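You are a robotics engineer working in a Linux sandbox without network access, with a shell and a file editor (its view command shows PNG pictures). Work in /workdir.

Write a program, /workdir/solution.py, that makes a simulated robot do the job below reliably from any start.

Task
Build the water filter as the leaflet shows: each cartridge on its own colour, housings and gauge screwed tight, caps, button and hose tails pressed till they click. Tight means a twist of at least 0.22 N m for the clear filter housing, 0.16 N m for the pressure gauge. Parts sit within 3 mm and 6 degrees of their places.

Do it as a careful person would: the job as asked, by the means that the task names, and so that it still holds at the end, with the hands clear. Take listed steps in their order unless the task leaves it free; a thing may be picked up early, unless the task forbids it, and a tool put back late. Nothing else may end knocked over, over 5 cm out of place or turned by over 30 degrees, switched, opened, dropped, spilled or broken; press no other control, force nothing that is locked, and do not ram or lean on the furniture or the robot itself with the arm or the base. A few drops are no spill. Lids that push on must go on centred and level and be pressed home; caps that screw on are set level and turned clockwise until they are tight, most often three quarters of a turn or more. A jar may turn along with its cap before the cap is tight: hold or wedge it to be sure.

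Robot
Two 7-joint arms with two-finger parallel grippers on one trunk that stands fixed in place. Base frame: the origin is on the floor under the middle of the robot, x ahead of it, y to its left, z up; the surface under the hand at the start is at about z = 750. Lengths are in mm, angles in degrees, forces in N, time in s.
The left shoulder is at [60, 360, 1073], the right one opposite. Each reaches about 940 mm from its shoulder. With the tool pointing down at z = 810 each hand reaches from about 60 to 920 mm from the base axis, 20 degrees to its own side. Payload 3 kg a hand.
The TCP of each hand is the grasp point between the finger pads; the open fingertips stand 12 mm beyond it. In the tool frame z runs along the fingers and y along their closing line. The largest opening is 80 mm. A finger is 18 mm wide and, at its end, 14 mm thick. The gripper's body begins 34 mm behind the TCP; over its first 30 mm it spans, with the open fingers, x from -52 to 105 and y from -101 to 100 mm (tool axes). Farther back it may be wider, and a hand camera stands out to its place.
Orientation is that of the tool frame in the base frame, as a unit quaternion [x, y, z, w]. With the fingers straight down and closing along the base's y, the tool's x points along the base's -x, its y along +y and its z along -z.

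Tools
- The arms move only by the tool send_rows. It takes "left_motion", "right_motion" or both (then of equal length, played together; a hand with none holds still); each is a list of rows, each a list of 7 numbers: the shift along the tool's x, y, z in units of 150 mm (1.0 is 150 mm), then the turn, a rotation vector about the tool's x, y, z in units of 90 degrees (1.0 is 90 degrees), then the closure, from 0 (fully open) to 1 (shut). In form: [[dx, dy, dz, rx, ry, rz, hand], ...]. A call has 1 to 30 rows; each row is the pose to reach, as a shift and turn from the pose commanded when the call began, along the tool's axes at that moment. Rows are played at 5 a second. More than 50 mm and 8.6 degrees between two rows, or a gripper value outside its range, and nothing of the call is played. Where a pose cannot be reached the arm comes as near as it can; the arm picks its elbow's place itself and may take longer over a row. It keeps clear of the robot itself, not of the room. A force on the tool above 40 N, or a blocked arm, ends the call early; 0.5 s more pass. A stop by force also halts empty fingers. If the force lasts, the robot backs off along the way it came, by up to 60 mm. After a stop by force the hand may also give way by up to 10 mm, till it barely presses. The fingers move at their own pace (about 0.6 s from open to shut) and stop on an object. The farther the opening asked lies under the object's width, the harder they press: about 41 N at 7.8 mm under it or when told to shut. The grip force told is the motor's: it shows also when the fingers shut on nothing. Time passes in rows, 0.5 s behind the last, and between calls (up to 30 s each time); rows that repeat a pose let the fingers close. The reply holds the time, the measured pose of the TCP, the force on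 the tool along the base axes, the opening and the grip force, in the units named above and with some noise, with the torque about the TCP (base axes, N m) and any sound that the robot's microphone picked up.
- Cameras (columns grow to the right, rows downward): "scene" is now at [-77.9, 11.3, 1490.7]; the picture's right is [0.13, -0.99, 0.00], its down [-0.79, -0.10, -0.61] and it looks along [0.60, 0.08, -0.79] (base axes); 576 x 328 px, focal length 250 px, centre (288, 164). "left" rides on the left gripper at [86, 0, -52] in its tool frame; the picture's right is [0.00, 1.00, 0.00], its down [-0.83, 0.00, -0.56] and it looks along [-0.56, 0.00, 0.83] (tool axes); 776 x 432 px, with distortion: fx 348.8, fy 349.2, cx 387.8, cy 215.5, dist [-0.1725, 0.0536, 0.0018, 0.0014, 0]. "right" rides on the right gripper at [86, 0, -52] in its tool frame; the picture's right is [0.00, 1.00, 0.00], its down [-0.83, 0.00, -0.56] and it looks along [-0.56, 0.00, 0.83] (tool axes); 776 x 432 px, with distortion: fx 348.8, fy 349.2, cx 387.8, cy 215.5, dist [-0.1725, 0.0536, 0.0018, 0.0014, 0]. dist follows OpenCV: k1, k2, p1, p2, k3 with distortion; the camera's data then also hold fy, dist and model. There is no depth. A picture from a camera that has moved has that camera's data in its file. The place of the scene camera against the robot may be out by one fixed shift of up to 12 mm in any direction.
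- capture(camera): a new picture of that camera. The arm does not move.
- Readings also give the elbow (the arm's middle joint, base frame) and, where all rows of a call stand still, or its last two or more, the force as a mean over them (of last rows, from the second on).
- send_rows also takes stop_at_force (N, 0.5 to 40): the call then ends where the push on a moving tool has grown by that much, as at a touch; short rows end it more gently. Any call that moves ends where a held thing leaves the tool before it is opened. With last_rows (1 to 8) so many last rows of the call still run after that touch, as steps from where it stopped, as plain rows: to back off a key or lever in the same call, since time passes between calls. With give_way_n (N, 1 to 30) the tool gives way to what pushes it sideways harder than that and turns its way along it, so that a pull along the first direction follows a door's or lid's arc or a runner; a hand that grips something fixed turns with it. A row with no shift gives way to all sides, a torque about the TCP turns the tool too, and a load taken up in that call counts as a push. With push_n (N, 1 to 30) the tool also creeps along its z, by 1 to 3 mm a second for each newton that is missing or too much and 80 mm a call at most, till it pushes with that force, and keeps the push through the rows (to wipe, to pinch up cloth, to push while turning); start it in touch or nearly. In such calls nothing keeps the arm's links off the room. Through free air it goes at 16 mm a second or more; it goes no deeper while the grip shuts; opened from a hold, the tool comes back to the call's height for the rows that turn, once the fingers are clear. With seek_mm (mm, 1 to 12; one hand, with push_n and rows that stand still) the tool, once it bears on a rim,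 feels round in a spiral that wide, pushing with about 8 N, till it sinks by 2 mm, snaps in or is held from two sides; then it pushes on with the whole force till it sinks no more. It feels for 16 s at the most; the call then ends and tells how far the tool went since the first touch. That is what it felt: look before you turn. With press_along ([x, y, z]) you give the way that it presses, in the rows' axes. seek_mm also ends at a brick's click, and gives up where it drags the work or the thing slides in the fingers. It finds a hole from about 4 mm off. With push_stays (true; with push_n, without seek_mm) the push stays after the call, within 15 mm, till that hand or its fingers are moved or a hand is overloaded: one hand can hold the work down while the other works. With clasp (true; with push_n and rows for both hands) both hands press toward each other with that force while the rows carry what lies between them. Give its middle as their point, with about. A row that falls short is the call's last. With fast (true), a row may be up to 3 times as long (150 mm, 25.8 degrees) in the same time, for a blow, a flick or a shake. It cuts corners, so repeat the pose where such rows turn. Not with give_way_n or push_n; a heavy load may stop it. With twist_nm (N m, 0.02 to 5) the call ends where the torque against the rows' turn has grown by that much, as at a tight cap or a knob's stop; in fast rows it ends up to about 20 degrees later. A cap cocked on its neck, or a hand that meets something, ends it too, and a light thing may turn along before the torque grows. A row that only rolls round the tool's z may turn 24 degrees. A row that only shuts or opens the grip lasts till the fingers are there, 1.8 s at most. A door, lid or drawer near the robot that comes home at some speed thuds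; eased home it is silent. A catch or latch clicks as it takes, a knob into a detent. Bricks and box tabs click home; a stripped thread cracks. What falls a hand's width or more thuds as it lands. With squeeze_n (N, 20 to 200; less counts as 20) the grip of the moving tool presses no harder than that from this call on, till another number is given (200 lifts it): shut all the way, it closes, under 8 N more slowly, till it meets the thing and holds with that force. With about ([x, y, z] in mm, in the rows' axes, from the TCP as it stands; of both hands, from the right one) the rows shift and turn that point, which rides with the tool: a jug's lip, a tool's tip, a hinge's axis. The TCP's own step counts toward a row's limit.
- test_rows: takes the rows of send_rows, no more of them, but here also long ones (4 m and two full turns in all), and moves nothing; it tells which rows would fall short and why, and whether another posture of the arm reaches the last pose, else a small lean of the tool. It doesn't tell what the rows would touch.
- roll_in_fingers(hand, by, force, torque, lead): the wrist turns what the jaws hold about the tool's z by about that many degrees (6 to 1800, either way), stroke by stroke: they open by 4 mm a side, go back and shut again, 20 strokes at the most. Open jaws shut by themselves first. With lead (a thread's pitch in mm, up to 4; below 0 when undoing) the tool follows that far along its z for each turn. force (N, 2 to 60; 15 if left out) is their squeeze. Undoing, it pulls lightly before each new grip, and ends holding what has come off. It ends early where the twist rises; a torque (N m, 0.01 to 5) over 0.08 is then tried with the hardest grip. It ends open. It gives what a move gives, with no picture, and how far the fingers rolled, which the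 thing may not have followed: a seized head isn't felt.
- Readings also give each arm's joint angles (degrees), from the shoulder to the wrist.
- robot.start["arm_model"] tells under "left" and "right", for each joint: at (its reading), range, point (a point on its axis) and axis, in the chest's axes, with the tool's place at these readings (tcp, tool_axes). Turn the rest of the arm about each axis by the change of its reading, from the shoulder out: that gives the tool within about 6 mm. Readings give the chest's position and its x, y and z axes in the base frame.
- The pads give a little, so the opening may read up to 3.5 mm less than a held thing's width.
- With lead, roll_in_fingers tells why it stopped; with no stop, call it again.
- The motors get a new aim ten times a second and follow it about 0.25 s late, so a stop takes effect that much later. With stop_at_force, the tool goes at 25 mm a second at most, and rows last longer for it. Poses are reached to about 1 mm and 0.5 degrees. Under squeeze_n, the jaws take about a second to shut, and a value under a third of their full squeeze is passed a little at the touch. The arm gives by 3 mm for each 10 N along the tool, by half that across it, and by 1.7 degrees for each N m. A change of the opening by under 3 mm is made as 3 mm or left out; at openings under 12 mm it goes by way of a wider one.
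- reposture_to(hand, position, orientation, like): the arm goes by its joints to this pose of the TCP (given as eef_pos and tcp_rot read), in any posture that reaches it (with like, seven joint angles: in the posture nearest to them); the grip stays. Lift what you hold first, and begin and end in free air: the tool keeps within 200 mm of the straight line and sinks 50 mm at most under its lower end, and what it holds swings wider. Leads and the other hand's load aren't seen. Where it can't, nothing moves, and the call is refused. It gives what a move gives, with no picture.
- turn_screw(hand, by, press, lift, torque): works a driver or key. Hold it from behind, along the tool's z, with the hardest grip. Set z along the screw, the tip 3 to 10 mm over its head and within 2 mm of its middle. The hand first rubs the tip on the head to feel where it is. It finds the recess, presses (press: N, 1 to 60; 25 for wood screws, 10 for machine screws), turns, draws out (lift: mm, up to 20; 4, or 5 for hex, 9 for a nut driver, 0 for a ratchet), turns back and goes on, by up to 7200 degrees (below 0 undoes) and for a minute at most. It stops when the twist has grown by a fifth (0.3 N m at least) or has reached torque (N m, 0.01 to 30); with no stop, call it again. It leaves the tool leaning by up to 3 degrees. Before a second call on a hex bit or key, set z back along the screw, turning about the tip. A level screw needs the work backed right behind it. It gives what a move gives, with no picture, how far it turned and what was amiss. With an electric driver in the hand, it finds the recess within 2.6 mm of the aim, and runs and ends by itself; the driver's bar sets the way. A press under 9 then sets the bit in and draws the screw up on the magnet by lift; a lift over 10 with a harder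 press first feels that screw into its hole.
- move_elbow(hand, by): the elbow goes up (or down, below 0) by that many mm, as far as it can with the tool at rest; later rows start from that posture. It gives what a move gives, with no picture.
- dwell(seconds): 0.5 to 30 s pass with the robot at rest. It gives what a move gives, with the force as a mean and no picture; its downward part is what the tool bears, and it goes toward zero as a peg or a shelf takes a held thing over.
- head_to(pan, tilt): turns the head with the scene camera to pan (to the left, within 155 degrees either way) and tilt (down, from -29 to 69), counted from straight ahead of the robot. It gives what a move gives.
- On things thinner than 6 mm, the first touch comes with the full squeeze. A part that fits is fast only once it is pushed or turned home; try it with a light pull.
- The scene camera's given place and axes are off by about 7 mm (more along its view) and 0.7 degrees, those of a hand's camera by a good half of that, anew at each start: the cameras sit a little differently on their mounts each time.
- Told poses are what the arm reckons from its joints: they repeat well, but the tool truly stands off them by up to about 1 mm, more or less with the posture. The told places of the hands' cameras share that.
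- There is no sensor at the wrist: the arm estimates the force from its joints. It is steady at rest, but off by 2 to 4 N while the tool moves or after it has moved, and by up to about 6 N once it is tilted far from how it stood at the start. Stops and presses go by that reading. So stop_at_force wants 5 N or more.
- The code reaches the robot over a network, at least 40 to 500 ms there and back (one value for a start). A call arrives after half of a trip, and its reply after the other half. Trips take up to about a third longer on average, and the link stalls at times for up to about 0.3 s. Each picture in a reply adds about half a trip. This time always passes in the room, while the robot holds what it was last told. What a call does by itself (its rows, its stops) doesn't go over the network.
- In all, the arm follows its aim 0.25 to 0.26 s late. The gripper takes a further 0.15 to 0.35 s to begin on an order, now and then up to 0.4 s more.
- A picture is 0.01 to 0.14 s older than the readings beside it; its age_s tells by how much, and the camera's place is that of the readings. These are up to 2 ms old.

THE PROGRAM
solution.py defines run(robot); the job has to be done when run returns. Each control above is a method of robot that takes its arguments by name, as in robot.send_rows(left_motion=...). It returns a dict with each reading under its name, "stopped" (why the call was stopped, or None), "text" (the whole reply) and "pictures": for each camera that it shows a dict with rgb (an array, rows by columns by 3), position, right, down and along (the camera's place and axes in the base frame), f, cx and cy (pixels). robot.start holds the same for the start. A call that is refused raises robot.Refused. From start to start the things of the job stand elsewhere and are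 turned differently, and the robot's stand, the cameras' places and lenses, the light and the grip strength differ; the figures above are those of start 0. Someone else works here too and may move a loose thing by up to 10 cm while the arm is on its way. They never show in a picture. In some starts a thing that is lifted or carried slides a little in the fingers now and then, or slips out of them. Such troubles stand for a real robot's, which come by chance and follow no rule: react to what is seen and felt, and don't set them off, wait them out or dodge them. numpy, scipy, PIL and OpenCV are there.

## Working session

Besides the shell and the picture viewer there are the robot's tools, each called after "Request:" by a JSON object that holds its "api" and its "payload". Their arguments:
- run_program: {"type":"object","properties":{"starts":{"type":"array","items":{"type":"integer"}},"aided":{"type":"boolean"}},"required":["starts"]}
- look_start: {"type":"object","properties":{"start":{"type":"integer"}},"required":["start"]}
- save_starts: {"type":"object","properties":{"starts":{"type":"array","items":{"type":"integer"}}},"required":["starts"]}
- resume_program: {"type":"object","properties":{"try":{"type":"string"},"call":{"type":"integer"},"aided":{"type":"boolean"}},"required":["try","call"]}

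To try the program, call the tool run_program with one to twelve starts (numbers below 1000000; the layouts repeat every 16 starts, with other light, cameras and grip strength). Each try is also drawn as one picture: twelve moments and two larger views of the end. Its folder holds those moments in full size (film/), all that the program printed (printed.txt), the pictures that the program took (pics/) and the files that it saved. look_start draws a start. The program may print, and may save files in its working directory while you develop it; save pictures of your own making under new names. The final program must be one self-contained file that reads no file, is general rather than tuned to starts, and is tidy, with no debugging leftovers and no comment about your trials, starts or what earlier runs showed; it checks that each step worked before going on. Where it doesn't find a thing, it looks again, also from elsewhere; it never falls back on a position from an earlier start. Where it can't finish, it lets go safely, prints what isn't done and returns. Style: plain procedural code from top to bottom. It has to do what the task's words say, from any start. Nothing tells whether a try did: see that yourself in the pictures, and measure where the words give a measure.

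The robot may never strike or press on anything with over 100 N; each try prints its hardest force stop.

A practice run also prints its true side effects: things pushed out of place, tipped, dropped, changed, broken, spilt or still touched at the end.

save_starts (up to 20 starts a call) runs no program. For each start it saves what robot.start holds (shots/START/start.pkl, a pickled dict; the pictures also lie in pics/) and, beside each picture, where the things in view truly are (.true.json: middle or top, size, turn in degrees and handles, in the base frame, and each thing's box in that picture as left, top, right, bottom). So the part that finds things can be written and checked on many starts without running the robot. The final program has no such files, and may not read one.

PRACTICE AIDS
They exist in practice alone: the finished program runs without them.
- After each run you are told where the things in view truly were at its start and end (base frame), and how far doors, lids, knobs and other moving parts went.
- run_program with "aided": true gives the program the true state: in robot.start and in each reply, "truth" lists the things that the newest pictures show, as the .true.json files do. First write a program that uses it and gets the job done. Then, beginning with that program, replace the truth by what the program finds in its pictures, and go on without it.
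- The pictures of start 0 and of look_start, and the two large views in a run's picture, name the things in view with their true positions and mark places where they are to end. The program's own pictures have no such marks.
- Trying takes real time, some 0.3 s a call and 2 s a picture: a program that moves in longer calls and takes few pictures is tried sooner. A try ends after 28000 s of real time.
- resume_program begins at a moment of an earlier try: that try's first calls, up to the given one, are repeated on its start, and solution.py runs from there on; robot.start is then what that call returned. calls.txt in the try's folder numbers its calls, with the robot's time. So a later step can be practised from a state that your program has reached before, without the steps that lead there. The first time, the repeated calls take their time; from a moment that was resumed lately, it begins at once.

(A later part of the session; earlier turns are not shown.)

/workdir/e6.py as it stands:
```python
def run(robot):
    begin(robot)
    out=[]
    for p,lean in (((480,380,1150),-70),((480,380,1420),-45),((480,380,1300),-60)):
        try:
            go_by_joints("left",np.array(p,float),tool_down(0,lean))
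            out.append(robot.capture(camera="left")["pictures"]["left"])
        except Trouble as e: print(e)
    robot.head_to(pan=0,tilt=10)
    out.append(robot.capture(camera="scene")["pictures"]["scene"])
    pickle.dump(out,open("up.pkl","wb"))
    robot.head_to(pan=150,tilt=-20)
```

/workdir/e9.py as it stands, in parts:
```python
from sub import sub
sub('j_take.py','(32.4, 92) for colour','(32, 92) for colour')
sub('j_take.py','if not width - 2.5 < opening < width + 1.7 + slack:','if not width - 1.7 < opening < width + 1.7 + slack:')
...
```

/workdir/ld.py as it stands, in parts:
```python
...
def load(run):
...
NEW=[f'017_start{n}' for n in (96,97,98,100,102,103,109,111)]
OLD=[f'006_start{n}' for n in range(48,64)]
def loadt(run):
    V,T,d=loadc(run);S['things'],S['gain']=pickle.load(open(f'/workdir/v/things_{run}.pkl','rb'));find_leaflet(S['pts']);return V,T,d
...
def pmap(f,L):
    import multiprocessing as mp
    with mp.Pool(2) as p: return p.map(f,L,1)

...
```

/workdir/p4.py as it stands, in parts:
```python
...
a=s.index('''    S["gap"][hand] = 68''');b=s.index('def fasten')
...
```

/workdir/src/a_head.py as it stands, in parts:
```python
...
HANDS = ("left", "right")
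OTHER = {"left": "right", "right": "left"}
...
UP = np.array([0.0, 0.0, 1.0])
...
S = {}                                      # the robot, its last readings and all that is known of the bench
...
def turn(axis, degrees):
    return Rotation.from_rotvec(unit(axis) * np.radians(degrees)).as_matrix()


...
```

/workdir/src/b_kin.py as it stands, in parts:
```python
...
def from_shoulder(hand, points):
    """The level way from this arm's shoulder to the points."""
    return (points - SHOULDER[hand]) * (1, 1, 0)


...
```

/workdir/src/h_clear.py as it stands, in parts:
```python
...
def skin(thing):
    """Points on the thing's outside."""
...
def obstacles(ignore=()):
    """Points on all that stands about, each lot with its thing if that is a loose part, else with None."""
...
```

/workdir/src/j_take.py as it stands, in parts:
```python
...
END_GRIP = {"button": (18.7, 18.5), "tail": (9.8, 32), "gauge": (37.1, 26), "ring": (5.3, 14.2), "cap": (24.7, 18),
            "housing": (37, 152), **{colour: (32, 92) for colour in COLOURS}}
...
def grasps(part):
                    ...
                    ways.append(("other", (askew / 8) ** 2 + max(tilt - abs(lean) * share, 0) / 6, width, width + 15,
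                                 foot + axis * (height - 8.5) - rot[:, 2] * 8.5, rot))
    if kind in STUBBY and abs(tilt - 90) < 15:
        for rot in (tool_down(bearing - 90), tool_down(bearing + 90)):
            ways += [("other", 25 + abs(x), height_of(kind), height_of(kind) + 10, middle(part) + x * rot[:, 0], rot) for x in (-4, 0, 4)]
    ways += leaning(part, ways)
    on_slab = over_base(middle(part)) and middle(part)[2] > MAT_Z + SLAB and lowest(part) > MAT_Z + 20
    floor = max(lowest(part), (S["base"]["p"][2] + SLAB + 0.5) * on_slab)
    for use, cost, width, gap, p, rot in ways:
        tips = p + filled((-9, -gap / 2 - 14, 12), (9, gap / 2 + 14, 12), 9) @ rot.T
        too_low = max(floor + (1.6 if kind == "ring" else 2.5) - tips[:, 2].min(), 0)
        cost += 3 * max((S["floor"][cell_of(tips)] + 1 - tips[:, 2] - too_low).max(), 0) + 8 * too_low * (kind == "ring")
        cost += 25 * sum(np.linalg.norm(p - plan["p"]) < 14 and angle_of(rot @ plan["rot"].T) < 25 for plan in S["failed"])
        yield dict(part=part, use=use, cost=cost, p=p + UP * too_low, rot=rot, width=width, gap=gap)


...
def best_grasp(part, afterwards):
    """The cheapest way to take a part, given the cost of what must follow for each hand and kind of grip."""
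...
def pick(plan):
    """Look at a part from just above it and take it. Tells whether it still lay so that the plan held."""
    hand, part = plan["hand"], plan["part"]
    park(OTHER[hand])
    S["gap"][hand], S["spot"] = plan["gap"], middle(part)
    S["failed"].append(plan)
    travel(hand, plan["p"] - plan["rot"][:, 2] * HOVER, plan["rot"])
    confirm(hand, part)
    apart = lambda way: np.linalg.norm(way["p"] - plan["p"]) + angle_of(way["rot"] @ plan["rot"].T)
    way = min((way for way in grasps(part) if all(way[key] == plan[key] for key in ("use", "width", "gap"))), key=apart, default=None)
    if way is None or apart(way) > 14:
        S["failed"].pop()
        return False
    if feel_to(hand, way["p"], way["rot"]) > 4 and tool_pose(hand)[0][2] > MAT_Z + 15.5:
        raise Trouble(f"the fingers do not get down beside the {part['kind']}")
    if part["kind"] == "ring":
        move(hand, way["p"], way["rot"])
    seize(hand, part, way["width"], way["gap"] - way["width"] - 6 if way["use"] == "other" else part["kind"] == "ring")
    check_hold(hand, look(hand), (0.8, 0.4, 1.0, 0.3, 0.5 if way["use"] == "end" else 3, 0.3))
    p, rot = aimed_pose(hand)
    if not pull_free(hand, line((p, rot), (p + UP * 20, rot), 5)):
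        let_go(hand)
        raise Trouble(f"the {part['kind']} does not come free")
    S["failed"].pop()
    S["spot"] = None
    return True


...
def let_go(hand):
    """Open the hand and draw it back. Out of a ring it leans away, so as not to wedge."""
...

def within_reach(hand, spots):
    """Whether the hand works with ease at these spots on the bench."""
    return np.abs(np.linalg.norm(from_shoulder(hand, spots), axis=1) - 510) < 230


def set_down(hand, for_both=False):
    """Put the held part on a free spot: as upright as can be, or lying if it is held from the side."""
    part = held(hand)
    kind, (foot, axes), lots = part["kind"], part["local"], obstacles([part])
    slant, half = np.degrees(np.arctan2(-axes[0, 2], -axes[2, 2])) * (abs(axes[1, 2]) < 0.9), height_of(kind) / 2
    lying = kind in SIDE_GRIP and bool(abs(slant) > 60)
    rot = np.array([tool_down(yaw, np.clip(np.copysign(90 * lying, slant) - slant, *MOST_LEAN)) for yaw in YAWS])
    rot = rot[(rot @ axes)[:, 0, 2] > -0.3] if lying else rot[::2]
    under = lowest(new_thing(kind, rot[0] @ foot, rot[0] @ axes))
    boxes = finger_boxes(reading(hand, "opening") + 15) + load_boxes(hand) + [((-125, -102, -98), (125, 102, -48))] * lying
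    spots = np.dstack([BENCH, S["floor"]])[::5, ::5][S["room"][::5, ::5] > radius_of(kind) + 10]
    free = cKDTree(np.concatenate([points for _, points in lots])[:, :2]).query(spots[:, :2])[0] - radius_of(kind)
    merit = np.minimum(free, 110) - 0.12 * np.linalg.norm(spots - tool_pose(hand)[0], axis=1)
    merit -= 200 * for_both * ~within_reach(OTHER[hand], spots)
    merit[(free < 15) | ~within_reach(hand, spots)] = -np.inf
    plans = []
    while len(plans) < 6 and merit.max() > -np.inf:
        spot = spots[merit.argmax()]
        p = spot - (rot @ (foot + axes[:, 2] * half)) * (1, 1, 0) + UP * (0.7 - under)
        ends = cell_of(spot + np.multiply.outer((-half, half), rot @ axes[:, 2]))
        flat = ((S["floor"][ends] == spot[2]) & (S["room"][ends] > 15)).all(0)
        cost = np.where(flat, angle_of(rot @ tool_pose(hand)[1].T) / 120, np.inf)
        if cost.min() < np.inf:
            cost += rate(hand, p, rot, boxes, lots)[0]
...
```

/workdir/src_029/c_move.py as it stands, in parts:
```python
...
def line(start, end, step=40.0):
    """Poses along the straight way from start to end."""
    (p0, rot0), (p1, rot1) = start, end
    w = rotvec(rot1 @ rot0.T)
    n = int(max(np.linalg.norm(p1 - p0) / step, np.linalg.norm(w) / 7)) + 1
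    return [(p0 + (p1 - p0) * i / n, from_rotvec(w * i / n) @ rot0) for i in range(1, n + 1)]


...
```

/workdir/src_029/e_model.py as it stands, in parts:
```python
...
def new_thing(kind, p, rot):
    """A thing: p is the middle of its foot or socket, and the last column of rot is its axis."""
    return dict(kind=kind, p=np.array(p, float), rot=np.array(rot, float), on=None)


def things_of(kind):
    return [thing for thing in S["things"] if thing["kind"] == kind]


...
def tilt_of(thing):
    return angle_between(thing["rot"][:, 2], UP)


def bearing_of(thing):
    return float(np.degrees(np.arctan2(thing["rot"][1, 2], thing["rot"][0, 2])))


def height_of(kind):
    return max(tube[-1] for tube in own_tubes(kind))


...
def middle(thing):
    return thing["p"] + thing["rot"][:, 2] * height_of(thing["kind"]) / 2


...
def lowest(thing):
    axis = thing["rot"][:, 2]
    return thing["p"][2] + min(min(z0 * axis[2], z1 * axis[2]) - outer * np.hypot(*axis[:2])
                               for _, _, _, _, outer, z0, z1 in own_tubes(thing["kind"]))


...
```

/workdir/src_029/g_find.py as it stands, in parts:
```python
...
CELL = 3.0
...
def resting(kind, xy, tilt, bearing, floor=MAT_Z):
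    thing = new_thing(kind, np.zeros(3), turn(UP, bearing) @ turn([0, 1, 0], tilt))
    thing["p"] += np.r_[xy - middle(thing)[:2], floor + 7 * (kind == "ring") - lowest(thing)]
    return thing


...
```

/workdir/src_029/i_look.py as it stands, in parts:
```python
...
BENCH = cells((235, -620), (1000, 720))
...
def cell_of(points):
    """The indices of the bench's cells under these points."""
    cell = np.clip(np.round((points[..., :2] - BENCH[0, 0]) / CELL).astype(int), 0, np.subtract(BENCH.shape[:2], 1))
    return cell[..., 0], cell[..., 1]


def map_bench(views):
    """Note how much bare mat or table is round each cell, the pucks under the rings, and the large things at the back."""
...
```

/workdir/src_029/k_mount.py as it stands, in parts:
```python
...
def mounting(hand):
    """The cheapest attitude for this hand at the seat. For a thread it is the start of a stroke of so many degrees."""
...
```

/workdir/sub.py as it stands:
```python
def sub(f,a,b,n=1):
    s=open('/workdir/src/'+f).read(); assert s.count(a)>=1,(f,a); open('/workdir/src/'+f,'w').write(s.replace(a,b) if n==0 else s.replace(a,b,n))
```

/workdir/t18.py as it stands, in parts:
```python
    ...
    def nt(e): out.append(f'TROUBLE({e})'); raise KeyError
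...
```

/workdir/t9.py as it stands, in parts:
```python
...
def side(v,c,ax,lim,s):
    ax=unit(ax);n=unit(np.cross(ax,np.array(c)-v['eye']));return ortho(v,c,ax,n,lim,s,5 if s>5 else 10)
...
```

```bash
cd /workdir && python3 - <<'E'
from sub import sub
sub('j_take.py','''def within_reach(hand, spots):
    """Whether the hand works with ease at these spots on the bench."""
    return np.abs(np.linalg.norm(from_shoulder(hand, spots), axis=1) - 510) < 230
''','''def strain(hand, spots):
    """How far these spots are from the middle of the hand's reach: up to 1 it works there with ease."""
    return np.abs(np.linalg.norm(from_shoulder(hand, spots), axis=1) - 510) / 230
''')
sub('j_take.py','''    """Put the held part on a free spot: as upright as can be, or lying if it is held from the side."""''',
'''    """Put the held part on a free spot: as upright as can be, or lying if it is held from the side.
    One that does not come to stand yet goes where the hand has most play to turn it further."""''')
sub('j_take.py','''    under = lowest(new_thing(kind, rot[0] @ foot, rot[0] @ axes))
''','''    released = new_thing(kind, rot[0] @ foot, rot[0] @ axes)
    under, unfinished = lowest(released), for_both and not lying and tilt_of(released) > 45
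''')
sub('j_take.py','''    merit -= 200 * for_both * ~within_reach(OTHER[hand], spots)
    merit[(free < 15) | ~within_reach(hand, spots)] = -np.inf
''','''    merit -= 200 * for_both * (strain(OTHER[hand], spots) > 1) + 140 * unfinished * strain(hand, spots)
    merit[(free < 15) | (strain(hand, spots) > 1)] = -np.inf
''')
sub('j_take.py','''    let_go(hand)
    if not lying and kind != "ring":''','''    let_go(hand)
    part["turns"] = part.get("turns", 0) + unfinished
    if not lying and kind != "ring":''')
sub('j_take.py','''    for use, cost, width, gap, p, rot in ways:
        tips =''','''    for use, cost, width, gap, p, rot in ways:
        cost *= 1 + part.get("turns", 0) * (use == "other")
        tips =''')
E
./mk.sh; (timeout 570 python3 t18.py 60 96 97 98 100 102 103 109 111 51 53 56 57 58 59 62 > v/dry.txt 2>&1 &); sleep 565; cat v/dry.txt
```

```text
0 housing:Rs19* button:Re9 tail:Rs20 tail:Ro45* tail:Ls9 J gauge:Ro61* gauge:Re9 stroke75 ring:Re7 ring:Re7 ring:Re11 white:Le6 J black:Le0 orange:Le0 cap:Re1 J cap:Re2 cap:Re7 housing:Le4 J stroke135 housing:Ls10 stroke135 housing:Rs11 stroke135 {'rows': 2592, 'calls': 248} cpu 53
12 button:Ro76* button:Ro79* button:Re1 tail:Rs15 orange:Le1* tail:Lo51* tail:Rs10 gauge:Le7 stroke135 ring:Re8 J ring:Re7 ring:Re11 white:Le1 J black:Le0 orange:Le0 cap:Re1 J cap:Re4 cap:Le4 J housing:Ls11 stroke135 housing:Rs10 stroke135 housing:Ls15 stroke135 {'rows': 2645, 'calls': 255} cpu 62
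1 button:Le3 tail:Ls7 tail:Lo53* tail:Rs7 J gauge:Re5 stroke135 ring:Re7 ring:Re7 ring:Re8 white:Le1 black:Le0 orange:Le1 cap:Re1 J cap:Re0 cap:Ro45* cap:Re1 housing:Ls10 J stroke135 housing:Ls10 stroke135 housing:Rs21 stroke135 {'rows': 2451, 'calls': 236} cpu 54
2 button:Le8 tail:Ls8 tail:Rs11 gauge:Le9 stroke135 ring:Re8 J ring:Re8 ring:Le12 J white:Le0 black:Le0 orange:Le0 cap:Re1 J cap:Re1 cap:Lo56* J cap:Le3 housing:Rs12 J stroke135 housing:Ls13 stroke135 housing:Ls10 stroke135 {'rows': 2349, 'calls': 226} cpu 51
6 button:Lo44* button:Re1 tail:Ls11 J white:Le2* J tail:Ls9 gauge:Le5 stroke135 ring:Le11 ring:Re8 ring:Re7 white:Le1 black:Le0 orange:Le0 cap:Le0 cap:Re1 cap:Re1 housing:Le4 stroke135 housing:Rs14 J stroke135 housing:Ls14 stroke135 {'rows': 2348, 'calls': 225} cpu 54
4 button:Re24 tail:Lo59* J tail:Rs7 J orange:Le0* tail:Ro61* J tail:Rs6 gauge:Le6 stroke135 ring:Re8 J ring:Re7 ring:Re10 white:Ls8 J housing:Ls9* J black:Ls17 orange:Re0 cap:Re0 cap:Re0 cap:Re6 housing:Re4 stroke135 housing:Rs13 stroke135 housing:Ls14 stroke135 {'rows': 2902, 'calls': 275} cpu 70
7 housing:Ls7* button:Lo53* button:Le3 tail:Ro53* J tail:Rs9 white:Le0* tail:Ro60* tail:Rs8 gauge:Le4 stroke135 ring:Re8 J ring:Re7 ring:Le13 J white:Le0 black:Le0 orange:Le0 cap:Re1 J cap:Re2 cap:Re4 housing:Re4 stroke135 housing:Ls19 J stroke135 housing:Ls20 stroke135 {'rows': 2816, 'calls': 267} cpu 58
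13 button:Le4 tail:Rs12 J housing:Rs11* tail:Rs21 gauge:Le7 stroke135 ring:Re8 J ring:Re10 ring:Le15 J white:Re5 J black:Ls7 J orange:Le3 cap:Re1 J cap:Re3 cap:Le8 J housing:Le3 stroke135 housing:Rs12 J stroke135 housing:Ls14 stroke135 {'rows': 2660, 'calls': 246} cpu 48
15 button:Re1 tail:Ls10 J housing:Rs11* housing:Le2* tail:Ls8 gauge:Re7 stroke135 ring:Re7 ring:Re8 ring:Re14 white:Re0 black:Le1 J orange:Le0 cap:Re1 J cap:Re1 cap:Le5 housing:Le3 stroke135 housing:Le3 stroke135 housing:Ls11 stroke135 {'rows': 2281, 'calls': 222} cpu 43
3 button:Re12 tail:Ro57* tail:Rs7 orange:Le1* tail:Lo48* tail:Rs7 J gauge:Le6 stroke135 ring:Re8 J ring:Re7 ring:Re12 white:Le1 J black:Le0 orange:Le0 cap:Re1 J cap:Re1 cap:Le4 J housing:Ls10 stroke135 housing:Ls10 stroke135 housing:Ls21 stroke135 {'rows': 2554, 'calls': 245} cpu 47
5 button:Le0 tail:Rs13 J tail:Ro54* tail:Rs6 gauge:Le6 stroke135 ring:Re8 J ring:Re9 ring:Le12 J white:Le2 black:Le0 orange:Re6 J cap:Re0 cap:Le3 J cap:Ro46* J cap:Re0 housing:Ls15 J stroke135 housing:Ls20 J stroke135 housing:Rs19 stroke135 {'rows': 2575, 'calls': 244} cpu 56
8 button:Le1 tail:Rs34 J white:Le2* tail:Ls6 black:Le1* gauge:Le9 stroke135 ring:Re8 J ring:Re7 ring:Re11 white:Le1 J black:Le0 orange:Le8 cap:Re1 J cap:Re10 cap:Lo45* J cap:Le2 housing:Ls10 stroke135 housing:Ls10 J stroke135 housing:Rs13 stroke135 {'rows': 2559, 'calls': 248} cpu 63
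9 white:Re5* button:Re4 housing:Le1* tail:Ls9 orange:Re5* tail:Rs21 gauge:Le6 stroke135 ring:Re8 J ring:Re7 ring:Re10 white:Re0 black:Le1 J orange:Re1 J cap:Re0 cap:Re0 cap:Ro43* cap:Re1 housing:Le4 J stroke135 housing:Ls17 stroke135 housing:Ls24 J stroke135 {'rows': 2545, 'calls': 247} cpu 52
10 button:Le3 tail:Ls12 tail:Rs23 gauge:Re6 stroke135 ring:Re8 ring:Re7 ring:Re7 white:Ls8 J black:Le1 orange:Le0 cap:Le0 cap:Re1 J cap:Ro42* cap:Re0 housing:Rs29 stroke135 housing:Ls9 stroke135 housing:Ls10 stroke135 {'rows': 2386, 'calls': 230} cpu 51
11 button:Le3 tail:Lo49* tail:Ls7 tail:Lo61* tail:Ls8 gauge:Re4 stroke135 ring:Re7 ring:Re7 ring:Re12 white:Re2 black:Le1 J orange:Le0 cap:Re1 J cap:Re1 cap:Le4 J housing:Ls10 stroke135 housing:Rs13 stroke135 housing:Ls15 stroke135 {'rows': 2341, 'calls': 231} cpu 58
14 button:Le0 tail:Rs9 J tail:Lo52* tail:Ls7 gauge:Re21 stroke135 ring:Re7 ring:Re9 ring:Le12 J white:Le3 black:Le0 orange:Re5 J cap:Re0 cap:Le4 J cap:Lo62* cap:Le2 housing:Ls12 stroke135 housing:Ls14 J stroke135 housing:Rs17 stroke135 {'rows': 2385, 'calls': 233} cpu 49
```

```bash
cd /workdir && grep -n "unfinished\|strain(" src/j_take.py | cut -c1-170 && cat t18.py
```

```text
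241:def strain(hand, spots):
256:    under, unfinished = lowest(released), for_both and not lying and tilt_of(released) > 45
261:    merit -= 200 * for_both * (strain(OTHER[hand], spots) > 1) + 140 * unfinished * strain(hand, spots)
262:    merit[(free < 15) | (strain(hand, spots) > 1)] = -np.inf
281:    part["turns"] = part.get("turns", 0) + unfinished
# kinematic dry run of the planner on saved layouts
from ld import *
import ld
G=vars(ld)
def dry(run):
    V,T,d=loadt(run);H=survey_of(run,V);out=[]
    for t in S['things']: t['on']=None
    S.update(base=things_of('base')[0],busy='left',clicked=False,spot=None,fixtures=[],shelf=740.,failed=[],lost=set(),step=None,failures=0)
    for t in S['things']:
        if t['kind']!='pin': settle(t,best_views(t,H))
    map_bench(H)
    R={};st=dict(rows=0,calls=0,)
    def put(h,p,rot,q):
        R[h+'_eef_pos']=p;R[h+'_tcp_rot']=Rotation.from_matrix(rot).as_quat();R[h+'_joint angles']=q;R[h+'_force']=np.zeros(3);R[h+'_ft_torque']=np.zeros(3)
    for h in HANDS:
        p=np.array([300,580*SIDE[h],1120.]);put(h,p,DOWN,postures(h,p,DOWN)[0][0]);R[h+'_opening']=80
    S['reading']=R;S['aim']={}
    def call(name,**a):
        st['calls']+=1
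        if name=='reposture_to':
            out.append('J');put(a['hand'],np.array(a['position']),Rotation.from_quat(a['orientation']).as_matrix(),np.array(a['like']));R['stopped']=None;return dict(stopped=None)
        h=[h for h in HANDS if h+'_motion' in a][0];p0,r0=tool_pose(h);q=reading(h,'joint angles');last=(p0,r0)
        assert len(a[h+'_motion'])<=30
        for row in a[h+'_motion']:
            st['rows']+=1;p=p0+r0@np.array(row[:3])*150;r=r0@from_rotvec(np.array(row[3:6])*90)
            assert np.linalg.norm(p-last[0])<50 and (angle_of(r@last[1].T)<8.6 or abs(row[3])+abs(row[4])==0),(np.linalg.norm(p-last[0]),angle_of(r@last[1].T));last=(p,r)
            
            if st['rows']%2 and row is not a[h+'_motion'][-1]: continue
            q,room=inverse(h,p,r,q,rounds=10);q=q[0];ok=np.linalg.norm(forward(h,q)[0][0]-p)<3 and angle_of(forward(h,q)[1][0]@r.T)<2;room=np.array([1 if ok else -1])
        if room[0]<0: out.append(f"SHORT{p.round()}{q.round()}");p,r=[x[0] for x in forward(h,q)[:2]]
        if os.environ.get("V"): print(h,len(a[h+"_motion"]),p.round(),q.round(),room.round())
        put(h,p,r,q);R[h+'_opening']=max(S['gap'][h],R.get('w'+h,3) if S['gap'][h]==0 else 0);R['stopped']=None;return dict(stopped=None)
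    sz=G['seize0']=G.get('seize0',G['seize'])
    def seize(h,part,w,slack=0): R['w'+h]=w; sz(h,part,w)
    def see_on_seat(part,views): put_home(part);return True
    def press(h,rot): S['clicked']=True
    def screw(h,rot,stroke): out.append(f'stroke{stroke:.0f}');held(h)['on']=None
    def note_plan(plan):
        out.append(('\n   ' if not plan['mount'] and 0 else '')+f"{plan['part']['kind']}:{plan['hand'][0].upper()}{plan['use'][0]}{plan['cost']:.0f}"+('' if plan['mount'] else '*'))
    def nt(e): out.append(f'TROUBLE({e})'); raise KeyError
    nop=lambda *a,**k:True
    G.update(call=call,look=lambda h:follow(),confirm=nop,check_hold=nop,refit=nop,sight=nop,seize=seize,see_on_seat=see_on_seat,screw=screw,press=press,say=nop,note_plan=note_plan,note_trouble=nt,note_height=nop)
    t0=time.process_time()
    for kind,place in STEPS:
        if all(t['on'] for t in things_of(kind)): out.append('no-'+kind);continue
        try: S['step']=(kind,place);install(kind)
        except (KeyError,Trouble):
            for h in HANDS:
                if held(h): forget(held(h))
            if kind in COLOURS: break
    print(int(run.split('t')[-1])%16,' '.join(out),st,f'cpu {time.process_time()-t0:.0f}',flush=True)
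if __name__=='__main__':
    runs=sum([NEW if a=='new' else OLD if a=='old' else [r for r in NEW+OLD if r.endswith('t'+a)] for a in sys.argv[1:]],[])
    if len(runs)==1: dry(runs[0])
    else: pmap(dry,runs)
```

```bash
cd /workdir && python3 - <<'E'
s=open('t18.py').read()
s=s.replace("# kinematic dry run of the planner on saved layouts","# kinematic dry run of the planner on shuffled layouts: t67.py first last")
s=s.replace("def dry(run):\n    V,T,d=loadt(run);","""def shuffle(seed):
    rng=np.random.default_rng(seed);loose=[t for t in S['things'] if t['kind'] in END_GRIP and t['kind']!='ring']
    mids=np.array([middle(t)[:2] for t in loose]);fixed=[t for t in S['things'] if not any(t is u for u in loose)]
    b=S['base'];keep=b['rot']
    for _ in range(20):
        b['rot']=turn(UP,rng.choice([0,0,180,90,-90])+rng.uniform(-20,20))@keep
        if min(cKDTree(skin(t)[:,:2]).query(skin(b)[:,:2])[0].min() for t in fixed if t is not b)>35: break
    else: b['rot']=keep
    S['things']=fixed
    for t in sorted(loose,key=lambda t:-height_of(t['kind'])):
        k=t['kind'];pts=np.concatenate([p for _,p in obstacles()]);tree=cKDTree(pts[pts[:,2]<930][:,:2])
        for n in range(3000):
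            xy=mids[rng.integers(len(mids))]+rng.uniform(-70,70,2)
            tilt={'tail':100,'housing':rng.choice([90,90,90,0]),'gauge':rng.choice([0,0,0,57,90,180]),'button':rng.choice([0,90]),'cap':rng.choice([0,0,0,90])}.get(k,rng.choice([0,0,90]))
            u=resting(k,xy,tilt,rng.uniform(0,360),S['floor'][cell_of(xy)]);sk=skin(u)
            if sk[:,0].min()>262 and sk[:,1].max()<690 and tree.query(sk[:,:2])[0].min()>(18 if n<1500 else 8) and S['floor'][cell_of(sk)].max()<=S['floor'][cell_of(xy)]: break
        S['things'].append(u)
def dry(seed):
    run=sorted(NEW+OLD)[seed%len(NEW+OLD)]
    V,T,d=loadt(run);""")
s=s.replace("    map_bench(H)\n","    map_bench(H)\n    board=S['floor']>755;old=S['room'];dist=lambda m:cv2.distanceTransform(np.pad(m.astype(np.uint8),1),cv2.DIST_L2,5)[1:-1,1:-1]*CELL\n    S['room']=np.where(board,dist(board),old);shuffle(seed);pickle.dump(S['things'],open(f'v/shuf_{seed}.pkl','wb'))\n")
s=s.replace("def nt(e): out.append(f'TROUBLE({e})'); raise KeyError","def nt(e): out.append(f'TROUBLE({e})')")
s=s.replace("G.update(call=call,","G.update(look_round=nop,print=nop,call=call,")
s=s.replace("except (KeyError,Trouble):\n","except Trouble as e:\n            out.append(f'FAILED({e})')\n")
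s=s.replace("    print(int(run.split('t')[-1])%16,' '.join(out),st,f'cpu {time.process_time()-t0:.0f}',flush=True)",
"""    import itertools,sys
    out=[w+(f'x{n}' if n>1 else '') for w,n in ((w,len(list(g))) for w,g in itertools.groupby(o for o in out if not o.startswith(('J','stroke'))))]
    bad=any(w.startswith(('TROU','SHORT','FAIL')) for w in out) or sum('*' in w for w in out)>12
    sys.stdout.write(f"{seed} L{int(run.split('t')[-1])%16} {'BAD' if bad else 'ok'} staged {sum('*' in w for w in out)} cpu {time.process_time()-t0:.0f} "+(' '.join(out) if bad or os.environ.get('A') else '')+'\\n');sys.stdout.flush()""")
s=s[:s.index("if __name__")]+"""if __name__=='__main__':
    seeds=list(range(int(sys.argv[1]),int(sys.argv[2])+1)) if sys.argv[1]!='s' else list(map(int,sys.argv[2:]))
    if len(seeds)==1: dry(seeds[0])
    else: pmap(dry,seeds)
"""
open('t67.py','w').write(s)
E
grep -n "^NEW\|^OLD" ld.py | cut -c1-200; (nohup python3 t67.py 0 47 > v/shuf.txt 2>&1 &); sleep 560; cut -c1-900 v/shuf.txt
```

```text
42:NEW=[f'017_start{n}' for n in (96,97,98,100,102,103,109,111)]
43:OLD=[f'006_start{n}' for n in range(48,64)]
1 L1 BAD staged 3 cpu 61 button:Le4 tail:Ls7 housing:Ls7* tail:Ls12 gauge:Lo59* gauge:Lo73* gauge:Le4 ring:Re8 ring:Re7 TROUBLE(no hand can get at the ring)x5 SHORT[ 697.   73. 1126.][ 36.  59.  -4.  19.  -1. 104.  34.] TROUBLE(no hand can get at the ring)x9 FAILED(no hand can get at the ring) white:Re0 SHORT[425.  23. 909.][ 46.  98.  -0.   7.   3. 169.  49.] SHORT[ 392.  -12. 1040.][ 40.  98.  26.   7.  96. 178. 118.] SHORT[ 392.  -12. 1040.][ 46.  98.  54.   7. 102. 178. 118.] SHORT[ 392.  -12. 1113.][163.  98.  43.   7.  76.  55. 118.] black:Re4 TROUBLE(no hand can get at the orange)x14 FAILED(no hand can get at the orange)
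0 L0 BAD staged 5 cpu 67 button:Ro60* button:Re3 tail:Rs14 TROUBLE(no hand can get at the tail)x14 FAILED(no hand can get at the tail) gauge:Lo65* gauge:Lo63* gauge:Re8 ring:Re7x2 ring:Le12 white:Re1 black:Lo73* black:Ls7 orange:Re0 cap:Re1 cap:Le10 housing:Le0* cap:Le0 housing:Le3 housing:Rs11 housing:Rs23
2 L2 ok staged 2 cpu 51 
3 L3 BAD staged 2 cpu 53 TROUBLE(no hand can get at the button)x14 FAILED(no hand can get at the button) tail:Rs24 housing:Ls4* tail:Ls20 gauge:Re7 ring:Re7x2 ring:Re12 white:Le1 black:Le5 orange:Le2 cap:Le0 cap:Re9 housing:Le1* cap:Le1 housing:Le3 housing:Le4 housing:Re5
4 L4 BAD staged 4 cpu 61 black:Re2* button:Re1 tail:Rs10 tail:Lo47* tail:Ls7 TROUBLE(no hand can get at the gauge)x14 FAILED(no hand can get at the gauge) ring:Re7x2 ring:Re10 white:Ls31 black:Re0 orange:Re1 cap:Re0x2 cap:Ro58* cap:Ro67* cap:Re0 housing:Le4 housing:Le3 no-housing
6 L6 ok staged 5 cpu 55 
5 L5 BAD staged 7 cpu 130 button:Le1 housing:Le3* tail:Lo66* tail:Ls9 housing:Re6* housing:Re5*x29 FAILED(the tail could not be brought to its seat) gauge:Re6 ring:Re7 ring:Re9 ring:Le14 white:Ls11 black:Ls22 orange:Rs5 cap:Re4 cap:Lo52* cap:Re2 housing:Re5* cap:Lo67* cap:Re7 housing:Re4 housing:Le7 housing:Ls11
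7 L7 ok staged 5 cpu 69 
8 L8 ok staged 3 cpu 63 
10 L10 ok staged 6 cpu 70 
9 L9 BAD staged 8 cpu 90 housing:Le0* button:Re3 tail:Ro53* tail:Rs6 orange:Le0* tail:Lo59* tail:Rs7 white:Le0* gauge:Lo70* gauge:Lo94* gauge:Ro62* gauge:Re4 ring:Re7x2 ring:Re10 white:Le2 black:Le1 orange:Le0 cap:Le0 cap:Le5 TROUBLE(no hand can get at the cap)x14 FAILED(no hand can get at the cap) housing:Le4 housing:Rs16 housing:Ls17
12 L12 ok staged 1 cpu 49 
11 L11 ok staged 2 cpu 70 
13 L13 ok staged 4 cpu 70 
```

```bash
cd /workdir && sleep 420; cut -c1-60 v/shuf.txt | awk '{print $1,$3}' | tr '\n' ';'; echo; grep BAD v/shuf.txt | sed -E 's/^([0-9]+ L[0-9]+).*cpu [0-9]+/\1/' | while read l; do echo "$(echo "$l" | cut -d' ' -f1-2) $(echo "$l" | grep -o 'FAILED([^)]*)\|SHORT' | uniq | tr '\n' ' ')"; done
```

```text
1 BAD;0 BAD;2 ok;3 BAD;4 BAD;6 ok;5 BAD;7 ok;8 ok;10 ok;9 BAD;12 ok;11 ok;13 ok;14 BAD;15 ok;16 BAD;17 BAD;18 BAD;19 ok;20 ok;21 BAD;22 BAD;
1 L1 SHORT FAILED(no hand can get at the ring) SHORT FAILED(no hand can get at the orange) 
0 L0 FAILED(no hand can get at the tail) 
3 L3 FAILED(no hand can get at the button) 
4 L4 FAILED(no hand can get at the gauge) 
5 L5 FAILED(the tail could not be brought to its seat) 
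9 L9 FAILED(no hand can get at the cap) 
14 L14 FAILED(the cap could not be brought to its seat) 
16 L4 SHORT 
17 L6 SHORT 
18 L7 
21 L0 FAILED(the cap could not be brought to its seat) 
22 L1 FAILED(no hand can get at the tail) FAILED(no hand can get at the housing) 
```

```bash
cd /workdir; pkill -f t67.py
python3 - <<'E'
s=open('/workdir/t67.py').read()
s=s.replace("            out.append(f'FAILED({e})')\n","            out.append(f'FAILED({e})');pickle.dump(dict(S),open(f'v/stuck_{seed}_{kind}.pkl','wb'))\n            if os.environ.get('FIRST'): break\n")
open('/workdir/t67.py','w').write(s)
E
cat > t68.py <<'E'
# draw and explain stuck states of t67
from ld import *
COL=dict(base=(200,80,30),ring=(0,0,220),white=(255,255,255),black=(0,0,0),orange=(0,140,255),tail=(40,170,200),button=(0,255,255),gauge=(200,200,200),cap=(0,200,0),housing=(255,200,200),pin=(60,100,140))
def draw(title,mark=()):
    k=0.55;im=np.where((S['floor']>755)[...,None],(110,110,110),(120,160,190)).astype(np.uint8)
    im=cv2.resize(im,None,fx=CELL*k,fy=CELL*k,interpolation=cv2.INTER_NEAREST)
    px=lambda P:((np.atleast_2d(P)[:,:2]-BENCH[0,0])*k).astype(np.int32)[:,::-1]
    for t,P in obstacles()[len(S['things']):]:
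        for q in px(P): cv2.circle(im,tuple(map(int,q)),1,(80,40,80),-1)
    for t in sorted(S['things'],key=lambda t:middle(t)[2]-100*(t['kind']=='base')):
        cv2.fillConvexPoly(im,cv2.convexHull(px(skin(t))),COL[t['kind']])
        if tilt_of(t)>20: cv2.line(im,*[tuple(map(int,q)) for q in px([middle(t),middle(t)+t['rot'][:,2]*30])],(255,0,255),1)
    for P in mark: cv2.circle(im,tuple(map(int,px(P)[0])),16,(0,0,255),1)
    im=np.ascontiguousarray(im[::-1,::-1]);cv2.putText(im,title,(5,15),0,0.5,(0,0,0),1);return im
def explain(f):
    S.update(pickle.load(open(f,'rb')));kind=S['step'][0];o=[f,str(S['step'])]
    mounts={h:mounting(h) for h in HANDS};o.append('mounts '+str({h:(round(float(min(m['cost'],9999))),m['blocker'] and m['blocker']['kind']) for h,m in mounts.items()}))
    for part in things_of(kind):
        if part['on']: continue
        p=best_grasp(part,{})
        o.append(f"\n   part {middle(part).round()} tilt {tilt_of(part):.0f} bearing {bearing_of(part):.0f} turns {part.get('turns')}: {p['hand']} {p['use']} {p['cost']:.0f} blocker {p['blocker'] and (p['blocker']['kind'],middle(p['blocker']).round())}")
        for _ in range(3):
            if p['blocker'] and p['cost']<np.inf:
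                p=best_grasp(p['blocker'],{});o.append(f" > {p['hand']} {p['use']} {p['cost']:.0f} {p['blocker'] and p['blocker']['kind']}")
    print(*o);return draw(f,[middle(t) for t in things_of(kind) if not t['on']])
if __name__=='__main__':
    ims=[explain(f) for a in sys.argv[1:] for f in sorted(glob.glob(f'v/stuck_{a}_*.pkl'))]
    ims+=[0*ims[0]]*(len(ims)%2);cv2.imwrite('v/a.png',np.vstack([np.hstack(ims[i:i+2]) for i in range(0,len(ims),2)]))
E
FIRST=1 timeout 500 python3 t67.py s 0 1 3 4 5 9 14 21 22 16 17 18 2>&1 | cut -c1-420
```

```text
0 L0 BAD staged 1 cpu 24 button:Ro60* button:Re3 tail:Rs14 TROUBLE(no hand can get at the tail)x14 FAILED(no hand can get at the tail)
3 L3 BAD staged 0 cpu 8 TROUBLE(no hand can get at the button)x14 FAILED(no hand can get at the button)
1 L1 BAD staged 3 cpu 43 button:Le4 tail:Ls7 housing:Ls7* tail:Ls12 gauge:Lo59* gauge:Lo73* gauge:Le4 ring:Re8 ring:Re7 TROUBLE(no hand can get at the ring)x5 SHORT[ 697.   73. 1126.][ 36.  59.  -4.  19.  -1. 104.  34.] TROUBLE(no hand can get at the ring)x9 FAILED(no hand can get at the ring)
4 L4 BAD staged 2 cpu 27 black:Re2* button:Re1 tail:Rs10 tail:Lo47* tail:Ls7 TROUBLE(no hand can get at the gauge)x14 FAILED(no hand can get at the gauge)
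9 L9 BAD staged 8 cpu 72 housing:Le0* button:Re3 tail:Ro53* tail:Rs6 orange:Le0* tail:Lo59* tail:Rs7 white:Le0* gauge:Lo70* gauge:Lo94* gauge:Ro62* gauge:Re4 ring:Re7x2 ring:Re10 white:Le2 black:Le1 orange:Le0 cap:Le0 cap:Le5 TROUBLE(no hand can get at the cap)x14 FAILED(no hand can get at the cap)
5 L5 BAD staged 4 cpu 100 button:Le1 housing:Le3* tail:Lo66* tail:Ls9 housing:Re6* housing:Re5*x29 FAILED(the tail could not be brought to its seat)
14 L14 BAD staged 5 cpu 136 button:Le22 tail:Lo60* tail:Rs8 tail:Lo70* tail:Rs8 gauge:Re10 ring:Re7 ring:Re9 ring:Le13 white:Le3 black:Rs17 orange:Le0 cap:Re4 cap:Ro65* cap:Re2 housing:Le3* housing:Le2*x29 FAILED(the cap could not be brought to its seat)
21 L0 BAD staged 22 cpu 133 button:Le0 tail:Rs8 tail:Ls8 gauge:Ro72* housing:Re0* gauge:Ro95* gauge:Ro61* gauge:Re11 ring:Re7x2 ring:Re11 white:Re1 black:Rs6 orange:Le2 cap:Le0 cap:Le8 cap:Lo77* cap:Lo91* cap:Lo116* cap:Lo141* cap:Lo166* cap:Lo191* cap:Lo216* cap:Lo241* housing:Le2* cap:Lo171* cap:Lo176* cap:Lo189* cap:Lo203* cap:Lo216* cap:Lo230* cap:Lo243* cap:Lo257* housing:Le2*x13 FAILED(the cap could not be brou
22 L1 BAD staged 0 cpu 24 button:Re11 TROUBLE(no hand can get at the tail)x14 FAILED(no hand can get at the tail)
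16 L4 BAD staged 5 cpu 63 housing:Le0* button:Le10 tail:Ro52* tail:Rs6 housing:Le0* tail:Lo66* tail:Rs8 gauge:Lo60* gauge:Le8 ring:Re8 ring:Re7 ring:Re10 white:Re5 black:Le6 orange:Le0 cap:Re1 cap:Re4 cap:Le5 housing:Le5 housing:Rs13 housing:Ls28 SHORT[469. 571. 838.][ -46.   12.   17.  145.   -9.   23. -208.] SHORT[ 469.  571. 1040.][ -14.  -13.  -13.  138.   -4.   55. -208.] SHORT[ 469.  571. 1040.][  -8.  -14.  -1
17 L6 BAD staged 11 cpu 80 button:Le1 housing:Rs3* tail:Ro52* tail:Rs19 white:Le0* tail:Lo68* tail:Rs26 gauge:Le4 ring:Re8 ring:Re7 ring:Re37* ring:Le4 white:Le0 black:Le0 orange:Lo54* orange:Le1 cap:Le0 cap:Re8 housing:Rs3* cap:Ro58* housing:Re0* cap:Ro56* cap:Le3 housing:Le3 housing:Re10 housing:Lo62* housing:Rs17 SHORT[768.  62. 965.][ 23.  98.  -0.   7.   0. 128. -37.] SHORT[732.  77. 733.][ 23.  98.   0.   7.   
18 L7 BAD staged 6 cpu 59 button:Ro53* button:Re3 tail:Ro76* tail:Ls16 housing:Le1* tail:Ls21 TROUBLE(no hand can get at the gauge)x3 gauge:Lo72* gauge:Le5 ring:Re8x2 ring:Le13 white:Re1 black:Rs18 orange:Re1 cap:Le1 cap:Re15 cap:Ro54* cap:Ro64* cap:Re0 housing:Le4 housing:Le12 housing:Re14
```

```bash
cd /workdir && python3 t68.py 0 1 3 4 5 9 14 21 22
```

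```text
v/stuck_0_tail.pkl ('tail', 'out') mounts {'left': (14, None), 'right': (13, None)} 
   part [665. 317. 758.] tilt 100 bearing 81 turns None: left other inf blocker None
v/stuck_1_ring.pkl ('ring', 'orange') mounts {'left': (9999, None), 'right': (9999, None)} 
   part [ 485. -344.  772.] tilt 0 bearing -170 turns None: right end 8 blocker None
v/stuck_3_button.pkl ('button', 'button') mounts {'left': (0, None), 'right': (0, None)} 
   part [ 758. -201.  758.] tilt 0 bearing 0 turns None: left end inf blocker None
v/stuck_4_gauge.pkl ('gauge', 'gauge') mounts {'left': (3, None), 'right': (4, None)} 
   part [371. 378. 772.] tilt 0 bearing 0 turns None: left end inf blocker None
v/stuck_5_tail.pkl ('tail', 'out') mounts {'left': (0, None), 'right': (0, None)} 
   part [405. 389. 765.] tilt 100 bearing -23 turns None: left side 210 blocker ('housing', array([400., 295., 832.]))  > right end 5 None
v/stuck_9_cap.pkl ('cap', 'orange') mounts {'left': (0, None), 'right': (0, None)} 
   part [343. 464. 764.] tilt 0 bearing 0 turns None: left end inf blocker ('housing', array([416., 410., 785.]))
v/stuck_14_cap.pkl ('cap', 'orange') mounts {'left': (0, None), 'right': (0, None)} 
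   part [361. -49. 764.] tilt 0 bearing 0 turns None: left end 104 blocker ('housing', array([ 370., -140.,  832.]))  > left end 2 None
v/stuck_21_cap.pkl ('cap', 'orange') mounts {'left': (0, None), 'right': (0, None)} 
   part [385.  25. 770.] tilt 90 bearing -90 turns 16: left other 228 blocker ('housing', array([ 355., -110.,  832.]))  > left end 2 None
v/stuck_22_tail.pkl ('tail', 'in') mounts {'left': (9999, None), 'right': (9999, None)} 
   part [565. 395. 758.] tilt 100 bearing 72 turns None: left side 102 blocker ('housing', array([630., 347., 785.]))  > left side 1 None 
   part [413. 382. 758.] tilt 100 bearing 142 turns None: left other 7 blocker None
```

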